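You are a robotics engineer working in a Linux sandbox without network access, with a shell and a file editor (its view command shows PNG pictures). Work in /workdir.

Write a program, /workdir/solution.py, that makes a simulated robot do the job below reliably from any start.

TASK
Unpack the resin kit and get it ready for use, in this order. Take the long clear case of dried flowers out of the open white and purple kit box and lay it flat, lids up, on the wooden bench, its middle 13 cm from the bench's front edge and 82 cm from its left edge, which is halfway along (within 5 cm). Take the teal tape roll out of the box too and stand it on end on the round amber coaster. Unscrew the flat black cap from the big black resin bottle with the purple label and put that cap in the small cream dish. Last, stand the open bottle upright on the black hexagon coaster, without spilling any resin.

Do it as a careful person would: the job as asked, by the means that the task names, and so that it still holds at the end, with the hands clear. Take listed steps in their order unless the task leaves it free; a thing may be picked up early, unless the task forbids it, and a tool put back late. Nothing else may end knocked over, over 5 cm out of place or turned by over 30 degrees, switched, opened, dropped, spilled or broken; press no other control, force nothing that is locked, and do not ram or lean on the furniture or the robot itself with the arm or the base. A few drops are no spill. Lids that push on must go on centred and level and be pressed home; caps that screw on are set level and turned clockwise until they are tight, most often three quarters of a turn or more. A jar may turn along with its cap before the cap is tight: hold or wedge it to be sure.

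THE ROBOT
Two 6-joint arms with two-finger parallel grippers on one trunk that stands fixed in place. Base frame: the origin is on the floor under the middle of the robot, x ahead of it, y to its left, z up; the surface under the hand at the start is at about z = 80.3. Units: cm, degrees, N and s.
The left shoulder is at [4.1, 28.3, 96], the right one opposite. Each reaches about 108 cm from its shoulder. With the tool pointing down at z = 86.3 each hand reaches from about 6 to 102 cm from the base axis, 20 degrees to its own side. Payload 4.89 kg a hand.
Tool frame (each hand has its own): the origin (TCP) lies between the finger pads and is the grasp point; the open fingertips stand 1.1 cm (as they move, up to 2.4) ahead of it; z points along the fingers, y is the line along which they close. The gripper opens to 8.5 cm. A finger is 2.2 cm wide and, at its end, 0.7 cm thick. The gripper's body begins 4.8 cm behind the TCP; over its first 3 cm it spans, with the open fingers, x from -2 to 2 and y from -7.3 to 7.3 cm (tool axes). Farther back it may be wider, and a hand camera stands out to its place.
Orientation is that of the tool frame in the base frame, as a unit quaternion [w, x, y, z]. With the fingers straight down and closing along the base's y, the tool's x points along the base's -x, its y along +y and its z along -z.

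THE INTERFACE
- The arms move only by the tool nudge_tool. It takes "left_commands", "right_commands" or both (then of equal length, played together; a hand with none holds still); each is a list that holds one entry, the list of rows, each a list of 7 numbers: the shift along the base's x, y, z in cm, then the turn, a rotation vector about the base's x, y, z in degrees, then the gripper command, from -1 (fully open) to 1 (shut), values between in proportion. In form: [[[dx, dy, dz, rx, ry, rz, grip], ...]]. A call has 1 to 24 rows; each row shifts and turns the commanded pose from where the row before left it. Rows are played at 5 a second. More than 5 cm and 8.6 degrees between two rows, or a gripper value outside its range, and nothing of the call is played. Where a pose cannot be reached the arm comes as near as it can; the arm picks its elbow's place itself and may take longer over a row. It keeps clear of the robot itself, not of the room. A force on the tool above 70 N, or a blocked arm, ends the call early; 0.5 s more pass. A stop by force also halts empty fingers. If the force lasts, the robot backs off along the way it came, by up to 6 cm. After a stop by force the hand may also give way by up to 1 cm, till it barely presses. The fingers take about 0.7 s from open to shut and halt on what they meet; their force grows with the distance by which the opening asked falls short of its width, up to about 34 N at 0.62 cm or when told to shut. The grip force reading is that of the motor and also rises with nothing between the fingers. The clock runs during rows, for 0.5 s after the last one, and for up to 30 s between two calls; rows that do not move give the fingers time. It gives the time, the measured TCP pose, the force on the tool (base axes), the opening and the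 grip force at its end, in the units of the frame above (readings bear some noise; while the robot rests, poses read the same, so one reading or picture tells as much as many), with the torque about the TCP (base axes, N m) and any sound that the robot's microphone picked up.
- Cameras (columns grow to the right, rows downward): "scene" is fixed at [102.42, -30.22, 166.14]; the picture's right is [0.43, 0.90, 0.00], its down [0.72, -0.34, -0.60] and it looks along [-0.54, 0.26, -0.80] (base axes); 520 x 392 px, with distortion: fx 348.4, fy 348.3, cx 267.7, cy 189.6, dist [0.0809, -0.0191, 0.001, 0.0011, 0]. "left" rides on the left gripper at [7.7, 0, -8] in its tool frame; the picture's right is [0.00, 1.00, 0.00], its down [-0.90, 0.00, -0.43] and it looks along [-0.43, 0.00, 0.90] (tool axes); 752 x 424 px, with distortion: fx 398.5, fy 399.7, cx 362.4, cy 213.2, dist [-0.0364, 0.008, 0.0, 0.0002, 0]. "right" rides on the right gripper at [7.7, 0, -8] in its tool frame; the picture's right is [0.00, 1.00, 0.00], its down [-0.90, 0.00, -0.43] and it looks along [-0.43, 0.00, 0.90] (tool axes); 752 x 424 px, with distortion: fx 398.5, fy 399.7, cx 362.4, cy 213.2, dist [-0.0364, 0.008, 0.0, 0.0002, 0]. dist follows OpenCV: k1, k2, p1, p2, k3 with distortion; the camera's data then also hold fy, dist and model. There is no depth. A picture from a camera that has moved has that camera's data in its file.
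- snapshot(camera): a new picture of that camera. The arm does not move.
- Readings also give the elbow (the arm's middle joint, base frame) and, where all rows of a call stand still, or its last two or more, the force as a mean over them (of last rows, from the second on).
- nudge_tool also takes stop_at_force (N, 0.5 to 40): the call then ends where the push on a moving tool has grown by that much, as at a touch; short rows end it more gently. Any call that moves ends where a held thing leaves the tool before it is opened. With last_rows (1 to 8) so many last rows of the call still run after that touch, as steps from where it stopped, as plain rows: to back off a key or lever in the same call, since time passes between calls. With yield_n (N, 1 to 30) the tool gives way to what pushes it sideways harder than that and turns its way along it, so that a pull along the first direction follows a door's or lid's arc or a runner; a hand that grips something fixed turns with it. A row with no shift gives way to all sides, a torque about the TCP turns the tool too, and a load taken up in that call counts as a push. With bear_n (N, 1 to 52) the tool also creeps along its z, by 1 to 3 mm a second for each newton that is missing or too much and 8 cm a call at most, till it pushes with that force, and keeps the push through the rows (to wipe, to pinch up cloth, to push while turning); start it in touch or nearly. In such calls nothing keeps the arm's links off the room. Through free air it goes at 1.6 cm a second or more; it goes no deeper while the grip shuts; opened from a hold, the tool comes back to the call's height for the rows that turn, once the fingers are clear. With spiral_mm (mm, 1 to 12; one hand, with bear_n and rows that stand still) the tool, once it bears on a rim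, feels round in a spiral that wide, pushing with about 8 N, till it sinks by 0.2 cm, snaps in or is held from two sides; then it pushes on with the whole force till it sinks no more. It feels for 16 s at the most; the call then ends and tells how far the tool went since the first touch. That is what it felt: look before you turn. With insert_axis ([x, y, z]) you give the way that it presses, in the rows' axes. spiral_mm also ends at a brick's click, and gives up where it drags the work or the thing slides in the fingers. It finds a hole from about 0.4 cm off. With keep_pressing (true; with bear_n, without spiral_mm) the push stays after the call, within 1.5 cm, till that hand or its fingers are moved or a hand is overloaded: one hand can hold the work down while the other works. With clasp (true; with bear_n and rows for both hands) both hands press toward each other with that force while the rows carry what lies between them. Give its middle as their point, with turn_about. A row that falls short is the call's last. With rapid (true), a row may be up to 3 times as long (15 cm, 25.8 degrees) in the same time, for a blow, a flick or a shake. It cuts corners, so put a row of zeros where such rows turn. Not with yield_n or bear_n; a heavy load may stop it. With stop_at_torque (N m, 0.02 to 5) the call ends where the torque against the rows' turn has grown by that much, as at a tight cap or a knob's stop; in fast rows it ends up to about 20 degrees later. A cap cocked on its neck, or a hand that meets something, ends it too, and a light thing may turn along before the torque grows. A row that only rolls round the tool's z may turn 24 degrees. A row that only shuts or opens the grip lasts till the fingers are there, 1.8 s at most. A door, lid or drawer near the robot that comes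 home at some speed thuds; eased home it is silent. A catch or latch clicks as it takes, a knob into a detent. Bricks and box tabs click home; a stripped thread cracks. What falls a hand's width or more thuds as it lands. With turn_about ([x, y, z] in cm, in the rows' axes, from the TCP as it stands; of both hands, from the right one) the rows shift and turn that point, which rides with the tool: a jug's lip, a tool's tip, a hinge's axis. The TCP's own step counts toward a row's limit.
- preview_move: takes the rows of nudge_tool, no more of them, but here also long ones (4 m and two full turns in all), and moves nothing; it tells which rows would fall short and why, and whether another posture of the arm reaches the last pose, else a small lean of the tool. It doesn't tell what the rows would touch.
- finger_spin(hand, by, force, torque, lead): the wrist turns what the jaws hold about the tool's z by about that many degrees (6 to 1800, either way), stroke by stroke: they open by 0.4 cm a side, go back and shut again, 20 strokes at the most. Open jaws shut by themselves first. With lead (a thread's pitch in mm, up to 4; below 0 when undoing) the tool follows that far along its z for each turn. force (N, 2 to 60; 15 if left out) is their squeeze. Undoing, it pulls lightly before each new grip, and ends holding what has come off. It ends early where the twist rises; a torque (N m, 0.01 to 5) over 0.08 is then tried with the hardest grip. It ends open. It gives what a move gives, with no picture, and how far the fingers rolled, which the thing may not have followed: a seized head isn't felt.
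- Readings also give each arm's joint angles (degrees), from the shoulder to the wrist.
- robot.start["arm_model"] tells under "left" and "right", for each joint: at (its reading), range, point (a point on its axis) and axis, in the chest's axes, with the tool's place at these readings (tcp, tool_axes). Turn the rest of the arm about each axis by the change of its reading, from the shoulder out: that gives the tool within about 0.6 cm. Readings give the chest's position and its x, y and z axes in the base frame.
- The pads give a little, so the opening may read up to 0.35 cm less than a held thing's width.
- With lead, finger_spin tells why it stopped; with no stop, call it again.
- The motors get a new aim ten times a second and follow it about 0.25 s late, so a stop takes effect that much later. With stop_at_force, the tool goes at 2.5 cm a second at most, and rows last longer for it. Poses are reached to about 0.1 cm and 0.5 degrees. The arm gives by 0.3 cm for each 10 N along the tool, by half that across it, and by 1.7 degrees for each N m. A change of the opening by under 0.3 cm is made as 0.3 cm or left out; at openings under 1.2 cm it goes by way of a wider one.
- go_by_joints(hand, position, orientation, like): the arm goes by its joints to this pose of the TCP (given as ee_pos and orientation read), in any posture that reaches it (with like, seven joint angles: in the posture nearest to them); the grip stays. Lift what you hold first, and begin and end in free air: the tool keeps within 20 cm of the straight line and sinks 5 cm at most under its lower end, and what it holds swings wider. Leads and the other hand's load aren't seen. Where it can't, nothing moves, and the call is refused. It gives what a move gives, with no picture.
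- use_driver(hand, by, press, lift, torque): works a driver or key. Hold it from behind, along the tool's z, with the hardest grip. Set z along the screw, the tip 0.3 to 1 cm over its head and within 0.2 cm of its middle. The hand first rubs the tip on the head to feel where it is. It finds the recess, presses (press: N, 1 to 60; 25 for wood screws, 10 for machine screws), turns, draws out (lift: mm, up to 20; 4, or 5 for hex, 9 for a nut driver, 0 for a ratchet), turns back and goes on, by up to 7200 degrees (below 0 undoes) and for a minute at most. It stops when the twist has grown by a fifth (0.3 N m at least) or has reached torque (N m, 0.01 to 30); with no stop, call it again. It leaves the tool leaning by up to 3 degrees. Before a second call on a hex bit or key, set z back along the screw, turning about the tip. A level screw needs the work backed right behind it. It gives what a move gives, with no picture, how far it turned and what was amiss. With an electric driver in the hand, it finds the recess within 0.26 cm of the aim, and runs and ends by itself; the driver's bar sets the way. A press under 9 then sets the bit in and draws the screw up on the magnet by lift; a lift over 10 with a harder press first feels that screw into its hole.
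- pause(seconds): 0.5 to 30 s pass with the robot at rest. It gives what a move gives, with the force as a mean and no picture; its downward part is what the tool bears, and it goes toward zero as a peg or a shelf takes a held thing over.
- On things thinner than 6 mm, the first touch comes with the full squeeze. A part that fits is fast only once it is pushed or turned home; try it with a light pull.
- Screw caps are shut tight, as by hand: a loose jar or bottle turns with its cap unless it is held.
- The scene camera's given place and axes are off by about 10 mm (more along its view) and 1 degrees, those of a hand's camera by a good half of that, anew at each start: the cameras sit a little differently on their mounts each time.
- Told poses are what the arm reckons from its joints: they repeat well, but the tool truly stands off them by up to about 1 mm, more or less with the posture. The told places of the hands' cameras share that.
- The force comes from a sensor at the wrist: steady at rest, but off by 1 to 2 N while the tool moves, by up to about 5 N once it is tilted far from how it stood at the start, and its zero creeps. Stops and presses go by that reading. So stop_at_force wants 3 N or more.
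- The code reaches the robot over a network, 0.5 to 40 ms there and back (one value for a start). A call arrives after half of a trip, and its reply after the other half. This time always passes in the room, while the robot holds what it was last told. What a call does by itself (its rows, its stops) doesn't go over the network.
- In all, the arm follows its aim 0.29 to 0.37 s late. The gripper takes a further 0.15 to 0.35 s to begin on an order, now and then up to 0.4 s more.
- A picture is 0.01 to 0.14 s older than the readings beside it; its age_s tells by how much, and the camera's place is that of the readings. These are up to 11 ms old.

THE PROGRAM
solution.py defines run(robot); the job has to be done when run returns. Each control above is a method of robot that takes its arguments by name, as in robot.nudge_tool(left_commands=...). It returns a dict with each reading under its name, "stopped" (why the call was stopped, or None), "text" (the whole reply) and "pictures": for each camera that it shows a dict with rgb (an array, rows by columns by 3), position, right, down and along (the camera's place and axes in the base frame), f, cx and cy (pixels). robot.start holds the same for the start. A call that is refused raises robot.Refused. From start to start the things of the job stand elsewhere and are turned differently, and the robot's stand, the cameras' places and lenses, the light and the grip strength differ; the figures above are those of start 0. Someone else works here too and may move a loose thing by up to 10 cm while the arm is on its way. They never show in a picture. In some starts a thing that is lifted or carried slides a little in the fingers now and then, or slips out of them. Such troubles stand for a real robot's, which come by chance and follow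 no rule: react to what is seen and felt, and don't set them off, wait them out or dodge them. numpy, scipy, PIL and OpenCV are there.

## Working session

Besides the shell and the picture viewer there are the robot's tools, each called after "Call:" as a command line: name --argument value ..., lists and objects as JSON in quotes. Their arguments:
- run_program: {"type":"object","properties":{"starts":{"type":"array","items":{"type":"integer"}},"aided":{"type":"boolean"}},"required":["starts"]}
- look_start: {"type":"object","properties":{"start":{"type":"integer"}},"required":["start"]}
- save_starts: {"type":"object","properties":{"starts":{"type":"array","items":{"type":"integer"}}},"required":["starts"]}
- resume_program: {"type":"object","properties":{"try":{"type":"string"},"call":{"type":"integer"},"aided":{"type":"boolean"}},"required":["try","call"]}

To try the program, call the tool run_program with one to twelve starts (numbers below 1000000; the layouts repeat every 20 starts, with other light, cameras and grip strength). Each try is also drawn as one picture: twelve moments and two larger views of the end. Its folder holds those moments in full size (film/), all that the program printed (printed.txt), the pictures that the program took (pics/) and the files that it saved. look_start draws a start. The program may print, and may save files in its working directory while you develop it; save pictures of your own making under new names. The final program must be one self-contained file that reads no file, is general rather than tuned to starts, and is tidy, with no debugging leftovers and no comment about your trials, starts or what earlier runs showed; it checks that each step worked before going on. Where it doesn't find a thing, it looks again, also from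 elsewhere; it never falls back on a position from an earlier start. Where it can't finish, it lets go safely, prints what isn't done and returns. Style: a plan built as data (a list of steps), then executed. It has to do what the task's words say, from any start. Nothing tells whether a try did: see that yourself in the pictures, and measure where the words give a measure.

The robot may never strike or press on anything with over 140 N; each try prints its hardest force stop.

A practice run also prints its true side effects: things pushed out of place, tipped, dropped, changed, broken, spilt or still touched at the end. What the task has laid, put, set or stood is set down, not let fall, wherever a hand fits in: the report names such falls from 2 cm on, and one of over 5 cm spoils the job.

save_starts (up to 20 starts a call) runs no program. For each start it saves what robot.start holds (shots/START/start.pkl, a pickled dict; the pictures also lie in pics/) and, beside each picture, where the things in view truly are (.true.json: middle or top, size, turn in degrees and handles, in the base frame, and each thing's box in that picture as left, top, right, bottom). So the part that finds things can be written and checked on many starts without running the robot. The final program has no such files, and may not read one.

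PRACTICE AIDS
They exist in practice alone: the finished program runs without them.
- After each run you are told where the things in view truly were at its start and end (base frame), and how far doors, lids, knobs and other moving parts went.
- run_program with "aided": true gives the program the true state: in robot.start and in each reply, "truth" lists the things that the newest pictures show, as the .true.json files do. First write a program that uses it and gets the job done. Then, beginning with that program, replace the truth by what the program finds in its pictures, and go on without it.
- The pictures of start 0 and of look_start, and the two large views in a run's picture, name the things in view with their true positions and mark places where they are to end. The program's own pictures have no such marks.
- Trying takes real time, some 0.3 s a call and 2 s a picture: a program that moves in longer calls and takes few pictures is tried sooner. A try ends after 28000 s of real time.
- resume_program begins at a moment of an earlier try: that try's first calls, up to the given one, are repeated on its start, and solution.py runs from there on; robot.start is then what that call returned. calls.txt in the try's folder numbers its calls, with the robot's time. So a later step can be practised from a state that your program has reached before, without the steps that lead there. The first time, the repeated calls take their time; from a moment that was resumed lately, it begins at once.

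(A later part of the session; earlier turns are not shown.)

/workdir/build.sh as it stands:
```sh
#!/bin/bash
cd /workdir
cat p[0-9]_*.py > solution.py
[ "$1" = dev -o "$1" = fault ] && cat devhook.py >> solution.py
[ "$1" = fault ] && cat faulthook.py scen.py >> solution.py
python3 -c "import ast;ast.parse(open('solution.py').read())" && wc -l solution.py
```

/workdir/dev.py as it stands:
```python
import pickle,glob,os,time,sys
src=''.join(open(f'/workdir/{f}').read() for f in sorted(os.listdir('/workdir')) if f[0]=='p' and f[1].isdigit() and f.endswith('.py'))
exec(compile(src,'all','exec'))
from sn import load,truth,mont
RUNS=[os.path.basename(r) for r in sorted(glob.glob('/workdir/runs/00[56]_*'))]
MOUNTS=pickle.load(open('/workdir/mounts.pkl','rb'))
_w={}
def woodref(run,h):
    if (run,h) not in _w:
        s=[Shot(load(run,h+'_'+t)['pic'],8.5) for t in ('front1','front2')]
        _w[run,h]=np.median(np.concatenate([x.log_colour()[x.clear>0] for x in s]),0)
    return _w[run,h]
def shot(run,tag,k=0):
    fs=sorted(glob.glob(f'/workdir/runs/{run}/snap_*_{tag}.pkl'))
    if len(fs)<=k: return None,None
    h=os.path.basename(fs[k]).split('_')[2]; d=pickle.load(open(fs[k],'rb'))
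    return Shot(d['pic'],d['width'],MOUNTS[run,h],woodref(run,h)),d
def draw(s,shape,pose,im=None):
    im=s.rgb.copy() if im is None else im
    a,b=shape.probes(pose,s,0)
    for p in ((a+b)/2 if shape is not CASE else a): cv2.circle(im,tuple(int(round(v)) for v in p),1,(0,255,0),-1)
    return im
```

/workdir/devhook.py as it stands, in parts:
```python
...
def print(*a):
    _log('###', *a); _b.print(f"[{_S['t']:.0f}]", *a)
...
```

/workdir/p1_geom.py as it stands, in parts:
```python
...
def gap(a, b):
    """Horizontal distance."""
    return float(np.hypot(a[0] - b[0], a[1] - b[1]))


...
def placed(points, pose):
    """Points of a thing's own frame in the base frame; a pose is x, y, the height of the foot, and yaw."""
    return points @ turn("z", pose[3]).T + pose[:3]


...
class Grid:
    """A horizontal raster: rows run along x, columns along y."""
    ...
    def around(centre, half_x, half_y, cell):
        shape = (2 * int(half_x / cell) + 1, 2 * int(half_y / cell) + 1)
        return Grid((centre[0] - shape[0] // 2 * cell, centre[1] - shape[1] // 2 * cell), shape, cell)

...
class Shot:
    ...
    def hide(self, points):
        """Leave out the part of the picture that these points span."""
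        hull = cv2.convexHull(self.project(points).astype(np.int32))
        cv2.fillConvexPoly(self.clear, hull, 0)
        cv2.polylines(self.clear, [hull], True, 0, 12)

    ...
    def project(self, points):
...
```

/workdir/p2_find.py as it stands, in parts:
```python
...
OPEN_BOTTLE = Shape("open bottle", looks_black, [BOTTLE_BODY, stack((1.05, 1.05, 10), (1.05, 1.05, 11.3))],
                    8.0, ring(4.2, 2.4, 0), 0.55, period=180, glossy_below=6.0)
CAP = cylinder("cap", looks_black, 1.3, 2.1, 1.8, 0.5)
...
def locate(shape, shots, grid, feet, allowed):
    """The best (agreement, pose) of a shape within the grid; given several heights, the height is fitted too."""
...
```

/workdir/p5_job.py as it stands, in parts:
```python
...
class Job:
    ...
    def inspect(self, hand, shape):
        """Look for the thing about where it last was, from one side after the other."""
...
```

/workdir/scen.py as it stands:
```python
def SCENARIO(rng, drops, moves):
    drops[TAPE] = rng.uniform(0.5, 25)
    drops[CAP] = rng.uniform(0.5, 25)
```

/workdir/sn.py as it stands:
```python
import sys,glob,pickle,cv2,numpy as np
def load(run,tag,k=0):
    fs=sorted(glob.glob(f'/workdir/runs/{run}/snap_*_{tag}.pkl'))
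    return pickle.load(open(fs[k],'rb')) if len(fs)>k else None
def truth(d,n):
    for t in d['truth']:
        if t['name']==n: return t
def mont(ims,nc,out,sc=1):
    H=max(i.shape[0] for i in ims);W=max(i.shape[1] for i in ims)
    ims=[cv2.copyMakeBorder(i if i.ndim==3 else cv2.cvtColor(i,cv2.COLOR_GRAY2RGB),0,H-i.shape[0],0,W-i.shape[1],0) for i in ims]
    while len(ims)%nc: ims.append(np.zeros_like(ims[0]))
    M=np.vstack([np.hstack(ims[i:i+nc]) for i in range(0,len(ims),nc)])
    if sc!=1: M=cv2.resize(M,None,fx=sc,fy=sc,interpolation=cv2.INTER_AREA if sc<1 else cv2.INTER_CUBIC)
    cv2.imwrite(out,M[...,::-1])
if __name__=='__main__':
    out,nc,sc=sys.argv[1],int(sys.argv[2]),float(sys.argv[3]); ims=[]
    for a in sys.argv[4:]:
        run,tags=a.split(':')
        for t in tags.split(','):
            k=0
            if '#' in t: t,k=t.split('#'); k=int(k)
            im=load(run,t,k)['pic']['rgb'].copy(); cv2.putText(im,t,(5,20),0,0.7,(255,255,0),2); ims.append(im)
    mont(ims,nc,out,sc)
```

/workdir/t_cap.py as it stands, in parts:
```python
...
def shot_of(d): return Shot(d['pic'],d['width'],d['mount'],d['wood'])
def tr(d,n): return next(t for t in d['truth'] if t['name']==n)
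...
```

```bash
cd /workdir && cat lg.sh sv.py t_cap.py t_cap2.py; ls runs | tail -30; grep -n "INJECT" runs/018_start13/log.txt
```

```text
#!/bin/bash
# lg.sh run from to : compact log
grep -v "snap\|face<\|jaws<face\|^left_\|^right_\|^chest\|KEYS" /workdir/runs/$1/log.txt | sed 's/<achieve//; s/<transfer//; s/  */ /g; s/stopped in row [0-9]* ([a-z]* hand): //' | cut -c1-${4:-170} | sed -n "$2,$3p"
# sv.py run n1,n2,.. ncols scale : montage of saved snaps
import sys,glob,pickle,cv2
from sn import mont
ims=[]
for a in sys.argv[1].split('+'):
    run,ns=a.split(':')
    for n in ns.split(','):
        f=glob.glob(f'/workdir/runs/{run}/snap_{int(n):02d}_*.pkl')[0]
        im=pickle.load(open(f,'rb'))['pic']['rgb'].copy(); cv2.putText(im,f.split('snap_')[1][:-4],(5,20),0,0.7,(255,255,0),2); ims.append(im)
mont(ims,int(sys.argv[2]),'view/a.png',float(sys.argv[3]))
from dev import *
def snaps(run):
    for f in sorted(glob.glob(f'/workdir/runs/{run}/snap_*.pkl'),key=lambda f:int(f.split('snap_')[1].split('_')[0])):
        d=pickle.load(open(f,'rb')); d['f']=f.split('snap_')[1][:-4]; yield d
def shot_of(d): return Shot(d['pic'],d['width'],d['mount'],d['wood'])
def tr(d,n): return next(t for t in d['truth'] if t['name']==n)
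if __name__=='__main__':
    ims=[]
    for run in ('017_start3','017_start24'):
        L=list(snaps(run)); idx=[i for i,d in enumerate(L) if 'put_cap' in d['f']][::2]
        for col in (-2,-1,0,1):
          if col==-2 or col==-1 or col==0:
            for i in idx:
                d=L[i+col]; s=shot_of(d); t=tr(d,'flat black cap'); c=np.array(t['centre']); px=s.project(c); r=int(2.6*398/np.linalg.norm(c-s.position))
                im=cv2.getRectSubPix(s.rgb,(2*r,2*r),tuple(map(float,px))); im=cv2.resize(im,(200,200),interpolation=cv2.INTER_CUBIC)
                im=np.uint8(255*(im/255.)**0.6); cv2.putText(im,f"{d['f'][:2]} t{t['tilt']}",(3,15),0,0.5,(255,255,0),1); ims.append(im)
    mont(ims,5,'view/a.png',1.0)
from t_cap import *
def feats(s,pose):
    L=s.log_colour().mean(2)-s.wood.mean()
    disc=np.concatenate([ring(r,r,2.1,n) for r,n in ((0.3,6),(0.6,12),(0.9,18))])
    v=sample(blur(L,1),s.project(placed(disc,pose)))
    return f"m{np.median(v):.2f} sd{v.std():.2f}"
def lined(tone,ppc):
    return (tone+cv2.morphologyEx(tone,cv2.MORPH_OPEN,cv2.getStructuringElement(cv2.MORPH_ELLIPSE,(int(float(sys.argv[1])*ppc)|1,)*2)))/2
if float(sys.argv[1])>0:
    for f in CAP.forms: f.sift=lined
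for run in sys.argv[2:]:
    L=list(snaps(run))
    for i,d in enumerate(L):
        if 'look_down_on' not in d['f'] and not ('pick' in d['f'] and 'inspect' in L[i-1]['f']): continue
        t=tr(d,'flat black cap') if any(t['name']=='flat black cap' for t in d['truth']) else None
        if t is None or t['centre'][2]>83 or gap(t['centre'],d['pic']['position'])>14: continue
        a,b=shot_of(L[i-1]),shot_of(d); c=np.array(t['centre']); out=f"{run[:3]}_{run[9:]} {d['f'][:2]} t{t['tilt']:3d}"
        for sh in ([a],[a,b]):
            r=[locate(f,sh,Grid.around(c+[1,1,0],6,6,0.25),(80.3,),lambda p:True) for f in CAP.forms]
            out+=' | '+' '.join(f"{s:.2f}({gap(p,c):.1f})" for s,p in r)
        p=r[0][1]
        print(out,'|',feats(a,p),'|',feats(b,p))
011_start23
011_start24
011_start25
011_start26
011_start28
011_start30
011_start33
011_start34
011_start35
011_start36
011_start37
011_start38
012_start30
013_start30
014_start19
014_start3
014_start30
014_start4
015_start30
015_start4
016_start24
016_start3
017_start24
017_start3
018_start1
018_start13
018_start14
018_start5
018_start6
018_start8
85:### INJECT drop tape roll after 16.8
235:### INJECT drop cap after 15.5
```

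```bash
cd /workdir && sed -n 225,400p runs/018_start13/log.txt | sed 's/<achieve//; s/<transfer//; s/  */ /g; s/stopped in row [0-9]* ([a-z]* hand): //' | grep -v "face<" | cut -c1-170 | head -120; python3 sv.py 018_start13:39,40,41,42,43,44,45,46,47 3 0.6
```

```text
158 316.3 jaws<shut_on<unscrew r p=[62.98, -8.0, 92.9] F=[0.2, -0.4, -0.2] w=2.81 rel=[0.0, 0.0, -1.4] yaw=125.0 tilt=0 
159 320.2 unscrew<first_failure r p=[62.97, -7.99, 93.02] F=[-0.4, 0.1, -0.2] w=2.81 rel=[0.0, -0.0, -1.4] yaw=-125.0 tilt=0 
160 321.6 unscrew<first_failure r p=[62.99, -7.99, 93.14] F=[-0.3, 0.3, -1.8] w=2.81 rel=[0.0, -0.0, -1.4] yaw=-125.0 tilt=0 TOUCH 
161 323.3 jaws<unscrew r p=[63.0, -7.99, 93.13] F=[0.0, 0.2, -0.4] w=4.08 
162 326.8 unscrew<first_failure r p=[63.02, -8.02, 93.01] F=[0.2, 0.1, -0.2] w=4.08 
163 328.6 jaws<shut_on<unscrew r p=[63.02, -8.02, 93.0] F=[-0.1, 0.4, -0.1] w=2.76 rel=[-0.0, 0.0, -1.3] yaw=-125.0 tilt=0 
164 332.5 unscrew<first_failure r p=[62.98, -8.01, 93.17] F=[-0.4, -0.2, -0.3] w=2.76 rel=[0.0, 0.0, -1.4] yaw=-15.0 tilt=0 
165 334.4 unscrew<first_failure r p=[62.98, -8.02, 93.95] F=[-0.5, 0.2, -1.2] w=2.76 rel=[0.0, 0.0, -1.4] yaw=-15.0 tilt=0 
166 336.5 unscrew<first_failure r p=[63.03, -8.0, 95.17] F=[0.1, -0.1, -0.7] w=2.76 rel=[-0.0, -0.1, -1.4] yaw=-70.0 tilt=0 
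167 337.6 carry<carry<deliver r p=[63.01, -8.03, 96.26] F=[0.2, 0.0, -0.6] w=2.76 rel=[-0.0, -0.1, -1.4] yaw=-70.0 tilt=0 
### INJECT drop cap after 15.5
168 342.3 carry<carry<deliver r p=[73.5, -20.0, 85.0] F=[-0.3, 0.6, -0.3] w=3.95 rel=[-0.1, 4.7, -3.6] yaw=-74.0 tilt=0 
169 344.3 carry<carry<deliver r p=[73.5, -19.96, 85.0] F=[-0.2, 0.5, -0.4] w=0.0 rel=[-0.1, 4.7, -3.6] yaw=-74.0 tilt=0 
### put the cap in the cream dish: the cap is not between the fingers
170 345.6 let_go<let_go r p=[73.5, -19.96, 85.0] F=[0.0, 0.4, -0.4] w=0.0 
171 347.3 rise<let_go<let_go r p=[73.46, -19.95, 96.95] F=[-0.4, 0.3, -0.3] w=0.0 
172 348.7 touch_down<let_go<let_go l p=[63.19, -6.41, 84.69] F=[-0.7, -0.6, -2.5] w=3.77 TOUCH 
173 350.6 jaws<let_go<let_go l p=[63.19, -6.41, 84.7] F=[-0.9, -0.3, -2.2] w=6.99 
174 352.8 let_go<let_go l p=[63.83, 4.33, 93.67] F=[-1.1, -0.1, -2.7] w=6.99 
175 353.9 rise<let_go<let_go l p=[63.83, 4.32, 96.96] F=[-1.0, 0.0, -2.6] w=6.99 
176 357.6 park<use<inspect l p=[39.98, 56.09, 111.95] F=[0.1, -0.4, -0.3] w=6.99 
179 snap 38 right inspect
 LOC cream dish n=1 s=0.91 [58.1, -44.5, 80.3, 0.0] err=[-0.31, 0.09, 0.3] 0.1s
 NEAR cream dish s=0.91 [58.1, -44.5, 80.3, 0.0] err=[-0.32, 0.09, 0.3]
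181 snap 39 right inspect
 LOC cap n=1 s=0.67 [73.4, -15.3, 80.3, 0.0] err=[-0.01, -0.02, 0.0] 0.1s
 NEAR cap s=0.14 [73.9, -19.0, 80.3, 85.4] err=[0.53, -3.72, 0.0]
 LOC cap~ n=1 s=0.69 [80.6, -16.3, 80.3, 90.0] err=[7.21, -0.99, 0.0] dyaw=-16.0 0.3s
 NEAR cap~ s=0.51 [71.2, -15.7, 80.3, 93.3] err=[-2.25, -0.39, 0.0] dyaw=-12.7
183 snap 40 right inspect
 LOC open bottle n=1 s=0.67 [62.9, -8.0, 80.3, 80.1] err=[-0.18, 0.14, 0.3] dyaw=-4.9 0.7s
 NEAR open bottle s=0.78 [63.1, -8.0, 80.0, -94.2] err=[-0.04, 0.07, 0.0] dyaw=0.8
184 372.6 look_down_on<look_down_on<pick r p=[60.2, -9.02, 100.79] F=[-0.2, 0.1, -0.2] w=8.53 
185 snap 41 right look_down_on
 LOC open bottle n=2 s=0.72 [63.0, -8.1, 80.3, 85.6] err=[-0.12, 0.04, 0.3] dyaw=0.6 1.1s
 NEAR open bottle s=0.84 [63.1, -8.0, 80.0, -94.1] err=[-0.05, 0.08, 0.0] dyaw=0.9
186 375.5 jaws<pick r p=[60.2, -9.03, 100.79] F=[-0.1, 0.0, -0.7] w=7.05 
187 376.8 reach<pick r p=[63.09, -7.97, 94.83] F=[0.0, -0.1, -0.3] w=7.05 
188 snap 42 right pick
 AGREE open bottle s=0.83
189 380.7 feel_way<pick r p=[63.09, -7.98, 88.32] F=[-0.2, 0.5, -0.5] w=7.05 
190 382.6 jaws<shut_on<pick r p=[63.09, -7.98, 88.32] F=[0.3, 0.7, -0.5] w=3.77 rel=[0.0, -0.1, -2.6] yaw=-94.0 tilt=0 
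191 383.6 touch_down<take_up<pick r p=[63.1, -7.98, 88.32] F=[-0.3, 0.6, 0.3] w=3.77 rel=[0.0, -0.1, -2.6] yaw=-94.0 tilt=0 TOUCH 
192 385.5 take_up<pick r p=[63.04, -8.0, 90.01] F=[0.0, 0.3, -3.2] w=3.77 rel=[0.1, -0.1, -2.6] yaw=-94.0 tilt=1 
193 387.2 carry<carry r p=[61.18, -8.0, 90.02] F=[0.1, 0.2, -3.1] w=3.77 rel=[0.0, -0.1, -2.6] yaw=-95.0 tilt=0 
194 388.9 carry<carry r p=[59.23, -7.78, 90.02] F=[0.3, 0.0, -2.9] w=3.77 rel=[-0.0, -0.1, -2.6] yaw=-95.0 tilt=0 
195 390.6 carry<carry r p=[57.37, -7.46, 90.01] F=[-0.2, -0.1, -2.5] w=3.77 rel=[0.0, -0.0, -2.6] yaw=-95.0 tilt=0 
196 392.3 carry<carry r p=[55.54, -7.51, 90.03] F=[0.2, 0.6, -2.6] w=3.77 rel=[-0.0, -0.1, -2.6] yaw=-95.0 tilt=0 
197 393.6 let_go<let_go r p=[55.54, -7.51, 90.04] F=[0.1, 0.6, -2.5] w=3.77 
198 395.9 touch_down<let_go<let_go r p=[55.55, -7.48, 88.33] F=[0.1, 0.2, -2.3] w=3.77 TOUCH 
199 397.6 jaws<let_go<let_go r p=[55.55, -7.49, 88.34] F=[0.1, 0.1, -0.2] w=4.32 
200 399.5 jaws<let_go<let_go r p=[55.55, -7.48, 88.34] F=[0.2, 0.2, -0.3] w=6.99 
201 401.0 rise<let_go<let_go r p=[55.55, -7.53, 97.02] F=[0.0, 0.0, -0.9] w=6.99 
204 snap 43 right inspect
 LOC cream dish n=1 s=0.91 [58.1, -44.5, 80.3, 0.0] err=[-0.32, 0.08, 0.3] 0.1s
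 NEAR cream dish s=0.91 [58.1, -44.5, 80.3, 0.0] err=[-0.33, 0.08, 0.3]
206 snap 44 right inspect
 LOC cap n=1 s=0.63 [73.4, -15.3, 80.3, 0.0] err=[0.0, -0.01, 0.0] 0.1s
 NEAR cap s=0.63 [73.4, -15.3, 80.3, 0.0] err=[0.0, -0.0, 0.0]
 LOC cap~ n=1 s=0.73 [80.6, -16.0, 80.3, 90.1] err=[7.2, -0.74, 0.0] dyaw=-15.9 0.3s
 NEAR cap~ s=0.60 [73.2, -15.3, 80.3, 0.4] err=[-0.22, -0.03, 0.0] dyaw=74.4
207 412.9 look_down_on<look_down_on<pick r p=[70.5, -15.86, 91.84] F=[0.0, 0.2, -0.4] w=8.53 
208 snap 45 right look_down_on
 LOC cap n=2 s=0.69 [73.4, -15.3, 80.3, 0.0] err=[0.02, -0.04, 0.0] 0.2s
 NEAR cap s=0.69 [73.4, -15.3, 80.3, 0.0] err=[0.03, -0.04, 0.0]
 LOC cap~ n=2 s=0.52 [73.3, -15.3, 80.3, -0.2] err=[-0.13, -0.04, 0.0] dyaw=73.8 0.6s
 NEAR cap~ s=0.42 [73.5, -15.6, 80.3, 12.5] err=[0.06, -0.3, 0.0] dyaw=86.5
209 415.4 jaws<pick<stand r p=[70.49, -15.86, 91.86] F=[-0.2, 0.3, -0.3] w=4.6 
210 416.7 reach<pick<stand r p=[73.44, -15.38, 85.92] F=[-0.4, 0.2, -0.3] w=4.6 
211 snap 46 right pick
 AGREE cap s=0.66
212 418.3 feel_way<pick<stand r p=[73.4, -15.37, 84.51] F=[-1.1, -0.3, 1.2] w=4.6 TOUCH 
### put the cap in the cream dish: something is in the way of the right hand
213 420.0 rise<let_go<let_go r p=[73.4, -15.38, 97.01] F=[0.2, 0.2, -1.1] w=4.6 
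216 snap 47 right inspect
 LOC cream dish n=1 s=0.91 [58.1, -44.5, 80.3, 0.0] err=[-0.35, 0.09, 0.3] 0.1s
 NEAR cream dish s=0.91 [58.1, -44.5, 80.3, 0.0] err=[-0.35, 0.09, 0.3]
218 snap 48 right inspect
 LOC cap n=1 s=0.65 [73.4, -15.3, 80.3, 0.0] err=[0.01, -0.01, 0.0] 0.1s
 NEAR cap s=0.65 [73.4, -15.3, 80.3, 0.0] err=[0.01, -0.01, 0.0]
 LOC cap~ n=1 s=0.83 [85.5, -16.0, 80.3, 90.3] err=[12.12, -0.73, 0.0] dyaw=-15.7 0.3s
 NEAR cap~ s=0.61 [73.2, -15.3, 80.3, 0.9] err=[-0.21, -0.03, 0.0] dyaw=74.9
219 432.4 look_down_on<look_down_on<pick r p=[82.51, -16.5, 91.9] F=[0.2, 0.4, -0.3] w=8.53 
220 snap 49 right look_down_on
 LOC cap n=2 s=0.30 [86.2, -15.9, 80.3, 0.0] err=[12.82, -0.61, 0.0] 0.1s
 NEAR cap s=0.30 [86.2, -15.9, 80.3, 90.3] err=[12.82, -0.61, 0.0]
 LOC cap~ n=2 s=0.34 [86.3, -16.1, 80.3, 88.7] err=[12.87, -0.79, 0.0] dyaw=-17.3 0.6s
 NEAR cap~ s=0.34 [86.3, -16.1, 80.3, 87.5] err=[12.88, -0.82, 0.0] dyaw=-18.5
### put the cap in the cream dish: the cap has been moved
221 434.5 rise<let_go<let_go r p=[82.52, -16.52, 97.01] F=[0.2, 0.4, -0.5] w=8.53 
223 snap 50 right inspect
 LOC cream dish n=1 s=0.91 [58.0, -44.5, 80.3, 0.0] err=[-0.37, 0.08, 0.3] 0.1s
 NEAR cream dish s=0.91 [58.0, -44.5, 80.3, 0.0] err=[-0.37, 0.08, 0.3]
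225 snap 51 right inspect
 LOC cap n=1 s=0.56 [73.5, -15.4, 80.3, 0.0] err=[0.05, -0.08, 0.0] 0.1s
 NEAR cap s=0.41 [86.4, -15.9, 80.3, 90.3] err=[12.98, -0.64, 0.0]
 LOC cap~ n=1 s=0.65 [86.8, -16.1, 80.3, 90.0] err=[13.42, -0.81, 0.0] dyaw=-16.0 0.3s
 NEAR cap~ s=0.65 [86.8, -16.1, 80.3, 90.1] err=[13.41, -0.8, 0.0] dyaw=-15.9
226 445.2 look_down_on<look_down_on<pick r p=[83.85, -16.59, 91.95] F=[0.0, 0.3, -0.2] w=8.53 
227 snap 52 right look_down_on
 LOC cap n=2 s=0.32 [86.3, -16.0, 80.3, 0.0] err=[12.89, -0.66, 0.0] 0.2s
 NEAR cap s=0.32 [86.3, -16.0, 80.3, 90.0] err=[12.89, -0.66, 0.0]
 LOC cap~ n=2 s=0.42 [86.3, -16.2, 80.3, 88.1] err=[12.9, -0.85, 0.0] dyaw=-17.9 0.6s
 NEAR cap~ s=0.42 [86.3, -16.2, 80.3, 88.3] err=[12.9, -0.86, 0.0] dyaw=-17.7
228 448.0 jaws<pick<stand r p=[83.85, -16.59, 91.95] F=[0.0, 0.2, -0.2] w=4.6 
229 449.2 reach<pick<stand r p=[86.35, -16.09, 85.91] F=[-0.2, 1.0, -0.3] w=4.6 
230 snap 53 right pick
 AGREE cap s=0.12
### put the cap in the cream dish: the cap has been moved
231 451.0 rise<let_go<let_go r p=[86.36, -16.11, 97.02] F=[0.1, 0.1, -0.7] w=4.6 
234 snap 54 right inspect
 LOC cream dish n=1 s=0.91 [58.1, -44.5, 80.3, 0.0] err=[-0.31, 0.08, 0.3] 0.1s
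 NEAR cream dish s=0.91 [58.1, -44.5, 80.3, 0.0] err=[-0.31, 0.09, 0.3]
236 snap 55 right inspect
 LOC cap n=1 s=0.54 [73.4, -15.4, 80.3, 0.0] err=[0.03, -0.09, 0.0] 0.1s
 NEAR cap s=0.37 [86.4, -15.9, 80.3, 88.1] err=[13.0, -0.65, 0.0]
 LOC cap~ n=1 s=0.69 [86.9, -16.1, 80.3, 89.6] err=[13.46, -0.83, 0.0] dyaw=-16.4 0.3s
 NEAR cap~ s=0.69 [86.9, -16.1, 80.3, 89.6] err=[13.46, -0.83, 0.0] dyaw=-16.4
237 463.5 look_down_on<look_down_on<pick r p=[83.95, -16.51, 91.94] F=[0.2, 0.2, -0.3] w=8.53 
238 snap 56 right look_down_on
```

View /workdir/view/a.png

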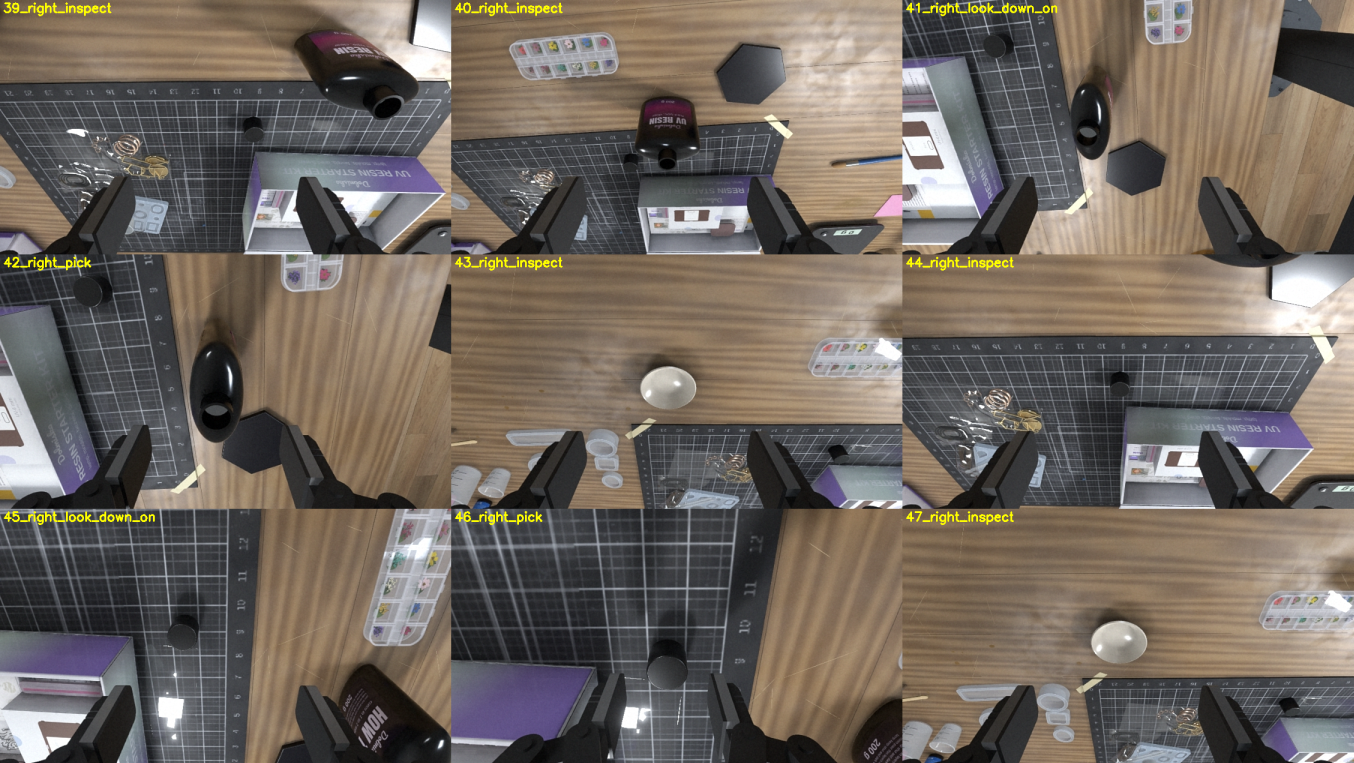

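```bash
cd /workdir && cat dev.py; nproc; cat > t_cap3.py <<'EOF'
# true vs false cap scores for single shots, under several sifts
from t_cap import *
from multiprocessing import Pool
cv2.setNumThreads(1)
def mk(size,w):
    def lined(tone,ppc):
        return (1-w)*tone+w*cv2.morphologyEx(tone,cv2.MORPH_OPEN,cv2.getStructuringElement(cv2.MORPH_ELLIPSE,(int(size*ppc)|1,)*2))
    return lined
VAR={'none':None,'1.0':mk(1.0,1),'1.5':mk(1.5,1),'1.5h':mk(1.5,.5)}
def job(a):
    run,f=a
    d=pickle.load(open(f,'rb'))
    ts=[t for t in d['truth'] if t['name']=='flat black cap']
    if not ts or d['wood'] is None or d['held']: return
    t=ts[0]; c=np.array(t['centre']); dish=tr(d,'cream trinket dish')['centre']; b=tr(d,'black resin bottle')
    if c[2]>83 or gap(c,dish)<3: return
    s=shot_of(d); px=s.project(c)
    if not(20<px[0]<730 and 20<px[1]<400) or s.clear[int(px[1]),int(px[0])]<1: return
    out=f"{run[:3]}_{run[9:]:3s} {f.split('snap_')[1][:2]} t{t['tilt']:3d} {np.round(c[:2])}"
    for k,v in VAR.items():
        s=shot_of(d); s.hide(placed(OPEN_BOTTLE.body,np.r_[b['centre'][:2],80,b['yaw']]))
        for fm in CAP.forms: fm.sift=v
        tru=[locate(fm,[s],Grid.around(c,4,4,.25),(80.3,),lambda p:gap(p,c)<1)[0] for fm in CAP.forms]
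        fal=[locate(fm,[s],Grid.around(c,18,18,.25),(80.3,),lambda p:gap(p,c)>3 and p[0]>36) for fm in CAP.forms]
        out+=f" | {tru[0]:.2f} {tru[1]:.2f} F {fal[0][0]:.2f} {fal[1][0]:.2f}"
    return out
if __name__=='__main__':
    A=[(r.split('/')[-1],f) for r in sorted(glob.glob('/workdir/runs/0[01][0-9]_*')) if int(r.split('/')[-1][:3])>=9 for f in sorted(glob.glob(r+'/snap_*inspect.pkl'))]
    with Pool(4) as p:
        for o in p.imap(job,A):
            if o: print(o,flush=True)
EOF
./build.sh dev; time python3 t_cap3.py
```

```text
import pickle,glob,os,time,sys
src=''.join(open(f'/workdir/{f}').read() for f in sorted(os.listdir('/workdir')) if f[0]=='p' and f[1].isdigit() and f.endswith('.py'))
exec(compile(src,'all','exec'))
from sn import load,truth,mont
RUNS=[os.path.basename(r) for r in sorted(glob.glob('/workdir/runs/00[56]_*'))]
MOUNTS=pickle.load(open('/workdir/mounts.pkl','rb'))
_w={}
def woodref(run,h):
    if (run,h) not in _w:
        s=[Shot(load(run,h+'_'+t)['pic'],8.5) for t in ('front1','front2')]
        _w[run,h]=np.median(np.concatenate([x.log_colour()[x.clear>0] for x in s]),0)
    return _w[run,h]
def shot(run,tag,k=0):
    fs=sorted(glob.glob(f'/workdir/runs/{run}/snap_*_{tag}.pkl'))
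    if len(fs)<=k: return None,None
    h=os.path.basename(fs[k]).split('_')[2]; d=pickle.load(open(fs[k],'rb'))
    return Shot(d['pic'],d['width'],MOUNTS[run,h],woodref(run,h)),d
def draw(s,shape,pose,im=None):
    im=s.rgb.copy() if im is None else im
    a,b=shape.probes(pose,s,0)
    for p in ((a+b)/2 if shape is not CASE else a): cv2.circle(im,tuple(int(round(v)) for v in p),1,(0,255,0),-1)
    return im
2
1311 solution.py
010_12  39 t  0 [59. -9.] | 0.00 0.00 F 0.39 0.52 | 0.00 0.00 F 0.40 0.53 | 0.00 0.00 F 0.31 0.44 | 0.00 0.00 F 0.37 0.46
011_35  39 t  0 [60.  2.] | 0.00 0.00 F 0.43 0.51 | 0.00 0.00 F 0.38 0.46 | 0.50 0.47 F 0.39 0.42 | 0.00 0.00 F 0.42 0.49
011_37  35 t  0 [ 62. -32.] | 0.00 0.00 F 0.26 0.37 | 0.00 0.00 F 0.14 0.21 | 0.55 0.49 F 0.00 0.00 | 0.00 0.00 F 0.16 0.22
014_19  39 t 90 [65. -4.] | 0.00 0.00 F 0.39 0.47 | 0.00 0.00 F 0.40 0.43 | 0.00 0.00 F 0.35 0.35 | 0.00 0.00 F 0.39 0.39
014_19  40 t 90 [65. -4.] | 0.53 0.63 F 0.55 0.73 | 0.57 0.60 F 0.54 0.63 | 0.60 0.61 F 0.54 0.55 | 0.56 0.63 F 0.55 0.65
014_19  41 t 90 [65. -4.] | 0.00 0.00 F 0.39 0.43 | 0.00 0.00 F 0.44 0.44 | 0.00 0.00 F 0.42 0.42 | 0.00 0.00 F 0.41 0.42
014_19  45 t 90 [65. -4.] | 0.00 0.71 F 0.36 0.56 | 0.00 0.67 F 0.40 0.41 | 0.00 0.66 F 0.39 0.42 | 0.00 0.67 F 0.39 0.43
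014_3   39 t102 [56. -7.] | 0.00 0.00 F 0.42 0.39 | 0.00 0.00 F 0.35 0.39 | 0.00 0.00 F 0.35 0.41 | 0.00 0.00 F 0.34 0.40
014_3   40 t102 [56. -7.] | 0.49 0.57 F 0.34 0.35 | 0.52 0.58 F 0.33 0.48 | 0.53 0.56 F 0.41 0.43 | 0.46 0.56 F 0.40 0.49
014_3   41 t102 [56. -7.] | 0.00 0.00 F 0.48 0.51 | 0.00 0.00 F 0.37 0.45 | 0.00 0.00 F 0.40 0.43 | 0.00 0.00 F 0.35 0.46
014_3   45 t102 [56. -8.] | 0.00 0.00 F 0.27 0.45 | 0.00 0.00 F 0.40 0.42 | 0.00 0.00 F 0.27 0.29 | 0.00 0.00 F 0.27 0.30
014_3   46 t102 [56. -8.] | 0.00 0.74 F 0.47 0.62 | 0.00 0.54 F 0.53 0.61 | 0.00 0.52 F 0.41 0.42 | 0.00 0.65 F 0.45 0.51
014_3   50 t102 [56. -8.] | 0.00 0.00 F 0.42 0.41 | 0.00 0.00 F 0.36 0.51 | 0.00 0.00 F 0.37 0.41 | 0.00 0.00 F 0.43 0.52
014_4   39 t  0 [52. -5.] | 0.00 0.62 F 0.35 0.39 | 0.00 0.58 F 0.33 0.34 | 0.50 0.46 F 0.33 0.38 | 0.62 0.57 F 0.34 0.38
014_4   40 t  0 [52. -5.] | 0.00 0.00 F 0.35 0.57 | 0.00 0.00 F 0.31 0.55 | 0.00 0.70 F 0.29 0.33 | 0.00 0.00 F 0.31 0.35
014_4   44 t  0 [52. -5.] | 0.00 0.00 F 0.29 0.45 | 0.00 0.00 F 0.26 0.34 | 0.65 0.63 F 0.26 0.34 | 0.00 0.00 F 0.27 0.39
014_4   48 t  0 [52. -5.] | 0.00 0.00 F 0.38 0.39 | 0.00 0.00 F 0.27 0.31 | 0.00 0.00 F 0.23 0.31 | 0.00 0.00 F 0.28 0.32
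016_24  34 t  0 [ 58. -26.] | 0.00 0.00 F 0.32 0.42 | 0.00 0.00 F 0.38 0.51 | 0.76 0.71 F 0.35 0.47 | 0.00 0.00 F 0.34 0.46
016_24  38 t  0 [ 58. -26.] | 0.00 0.00 F 0.32 0.42 | 0.00 0.00 F 0.37 0.25 | 0.00 0.00 F 0.19 0.24 | 0.00 0.00 F 0.27 0.35
016_24  39 t  0 [ 58. -26.] | 0.00 0.00 F 0.26 0.44 | 0.00 0.00 F 0.36 0.47 | 0.75 0.71 F 0.29 0.40 | 0.00 0.00 F 0.27 0.39
017_24  34 t 90 [65. -8.] | 0.00 0.00 F 0.34 0.42 | 0.00 0.00 F 0.24 0.31 | 0.69 0.71 F 0.12 0.15 | 0.00 0.00 F 0.25 0.36
017_24  35 t 90 [65. -8.] | 0.00 0.71 F 0.47 0.55 | 0.00 0.70 F 0.44 0.50 | 0.00 0.55 F 0.46 0.50 | 0.00 0.65 F 0.47 0.53
017_24  38 t 90 [ 58. -26.] | 0.55 0.74 F 0.28 0.49 | 0.51 0.00 F 0.33 0.42 | 0.00 0.00 F 0.28 0.39 | 0.00 0.00 F 0.27 0.40
017_24  42 t180 [ 58. -23.] | 0.81 0.74 F 0.27 0.42 | 0.80 0.73 F 0.31 0.37 | 0.78 0.72 F 0.25 0.30 | 0.80 0.73 F 0.22 0.36
017_24  46 t 90 [ 58. -19.] | 0.60 0.75 F 0.37 0.58 | 0.60 0.67 F 0.45 0.51 | 0.00 0.00 F 0.39 0.45 | 0.00 0.68 F 0.36 0.51
017_24  50 t  0 [ 59. -16.] | 0.00 0.00 F 0.44 0.66 | 0.00 0.00 F 0.54 0.54 | 0.74 0.72 F 0.47 0.48 | 0.00 0.00 F 0.45 0.57
017_24  54 t 90 [ 59. -12.] | 0.58 0.71 F 0.42 0.38 | 0.00 0.00 F 0.40 0.51 | 0.00 0.00 F 0.43 0.42 | 0.00 0.00 F 0.42 0.47
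017_24  58 t 90 [ 59. -12.] | 0.00 0.00 F 0.36 0.44 | 0.00 0.00 F 0.30 0.34 | 0.00 0.00 F 0.18 0.19 | 0.00 0.00 F 0.28 0.33
017_24  59 t 90 [ 59. -12.] | 0.49 0.71 F 0.48 0.50 | 0.00 0.00 F 0.41 0.48 | 0.00 0.00 F 0.43 0.43 | 0.00 0.00 F 0.43 0.48
017_3   34 t  0 [ 62. -18.] | 0.00 0.00 F 0.25 0.40 | 0.00 0.00 F 0.20 0.31 | 0.00 0.00 F 0.04 0.07 | 0.00 0.00 F 0.20 0.34
017_3   35 t  0 [ 62. -18.] | 0.00 0.00 F 0.35 0.45 | 0.00 0.00 F 0.44 0.56 | 0.57 0.60 F 0.32 0.43 | 0.00 0.00 F 0.35 0.49
017_3   38 t  0 [ 60. -24.] | 0.00 0.00 F 0.41 0.42 | 0.00 0.00 F 0.47 0.57 | 0.50 0.50 F 0.21 0.32 | 0.00 0.00 F 0.35 0.36
017_3   42 t 90 [ 60. -21.] | 0.43 0.00 F 0.41 0.59 | 0.00 0.00 F 0.48 0.60 | 0.00 0.00 F 0.29 0.40 | 0.00 0.00 F 0.38 0.54
017_3   46 t180 [ 61. -17.] | 0.81 0.74 F 0.34 0.60 | 0.82 0.79 F 0.42 0.58 | 0.77 0.77 F 0.37 0.46 | 0.80 0.76 F 0.35 0.57
017_3   50 t 90 [ 61. -14.] | 0.25 0.72 F 0.40 0.72 | 0.43 0.64 F 0.55 0.59 | 0.00 0.00 F 0.48 0.51 | 0.00 0.00 F 0.44 0.59
017_3   54 t  0 [ 61. -10.] | 0.00 0.00 F 0.49 0.80 | 0.00 0.00 F 0.54 0.64 | 0.55 0.56 F 0.45 0.45 | 0.00 0.00 F 0.46 0.54
017_3   58 t  0 [ 61. -10.] | 0.00 0.00 F 0.27 0.40 | 0.00 0.00 F 0.19 0.33 | 0.00 0.00 F 0.06 0.13 | 0.00 0.00 F 0.21 0.31
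017_3   59 t  0 [ 61. -10.] | 0.00 0.00 F 0.50 0.80 | 0.00 0.00 F 0.45 0.65 | 0.49 0.49 F 0.38 0.48 | 0.00 0.00 F 0.45 0.70
018_1   38 t  0 [ 55. -46.] | 0.00 0.00 F 0.32 0.44 | 0.00 0.00 F 0.28 0.33 | 0.00 0.00 F 0.12 0.16 | 0.00 0.00 F 0.26 0.38
018_1   39 t  0 [ 55. -46.] | 0.00 0.00 F 0.46 0.58 | 0.00 0.00 F 0.35 0.55 | 0.83 0.81 F 0.16 0.24 | 0.00 0.00 F 0.29 0.42
018_13  39 t  0 [ 73. -15.] | 0.00 0.00 F 0.48 0.69 | 0.00 0.00 F 0.57 0.60 | 0.48 0.51 F 0.48 0.47 | 0.00 0.00 F 0.48 0.62
018_13  40 t  0 [ 73. -15.] | 0.00 0.00 F 0.50 0.54 | 0.00 0.00 F 0.30 0.43 | 0.00 0.00 F 0.32 0.35 | 0.00 0.00 F 0.30 0.41
018_13  44 t  0 [ 73. -15.] | 0.00 0.00 F 0.47 0.73 | 0.00 0.00 F 0.46 0.65 | 0.49 0.52 F 0.42 0.48 | 0.00 0.00 F 0.42 0.68
018_13  48 t  0 [ 73. -15.] | 0.00 0.00 F 0.52 0.83 | 0.00 0.00 F 0.44 0.69 | 0.53 0.57 F 0.34 0.47 | 0.00 0.00 F 0.45 0.72
018_13  51 t  0 [ 73. -15.] | 0.56 0.55 F 0.42 0.70 | 0.53 0.49 F 0.40 0.53 | 0.41 0.44 F 0.38 0.48 | 0.54 0.52 F 0.40 0.63
018_13  55 t  0 [ 73. -15.] | 0.43 0.55 F 0.37 0.70 | 0.50 0.48 F 0.37 0.55 | 0.38 0.45 F 0.37 0.50 | 0.52 0.45 F 0.38 0.62
018_13  59 t  0 [ 73. -15.] | 0.52 0.55 F 0.46 0.69 | 0.50 0.50 F 0.37 0.56 | 0.38 0.45 F 0.37 0.52 | 0.50 0.46 F 0.39 0.64
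018_13  63 t  0 [ 73. -15.] | 0.54 0.55 F 0.44 0.68 | 0.50 0.49 F 0.36 0.55 | 0.43 0.46 F 0.37 0.49 | 0.51 0.52 F 0.38 0.63
018_13  67 t  0 [ 73. -15.] | 0.45 0.56 F 0.38 0.70 | 0.48 0.50 F 0.39 0.55 | 0.36 0.47 F 0.36 0.49 | 0.43 0.45 F 0.38 0.62
018_14  47 t  0 [65. -2.] | 0.00 0.00 F 0.35 0.57 | 0.00 0.00 F 0.31 0.41 | 0.56 0.58 F 0.33 0.39 | 0.00 0.00 F 0.32 0.42
018_5   39 t  0 [68. -7.] | 0.00 0.00 F 0.29 0.54 | 0.00 0.00 F 0.46 0.58 | 0.60 0.00 F 0.38 0.46 | 0.00 0.00 F 0.35 0.56
018_6   39 t  0 [ 69. -17.] | 0.00 0.00 F 0.40 0.53 | 0.00 0.00 F 0.45 0.51 | 0.43 0.49 F 0.31 0.48 | 0.00 0.00 F 0.36 0.44
018_6   40 t  0 [ 69. -17.] | 0.51 0.56 F 0.52 0.70 | 0.54 0.57 F 0.48 0.61 | 0.48 0.53 F 0.49 0.49 | 0.50 0.54 F 0.51 0.60
018_6   44 t  0 [ 69. -17.] | 0.00 0.00 F 0.46 0.58 | 0.00 0.00 F 0.48 0.57 | 0.48 0.52 F 0.38 0.45 | 0.00 0.00 F 0.44 0.57
018_8   39 t  0 [ 66. -21.] | 0.00 0.00 F 0.37 0.55 | 0.00 0.00 F 0.41 0.59 | 0.66 0.64 F 0.34 0.47 | 0.00 0.00 F 0.37 0.56
real	0m56.350s
user	1m49.890s
sys	0m0.787s
```

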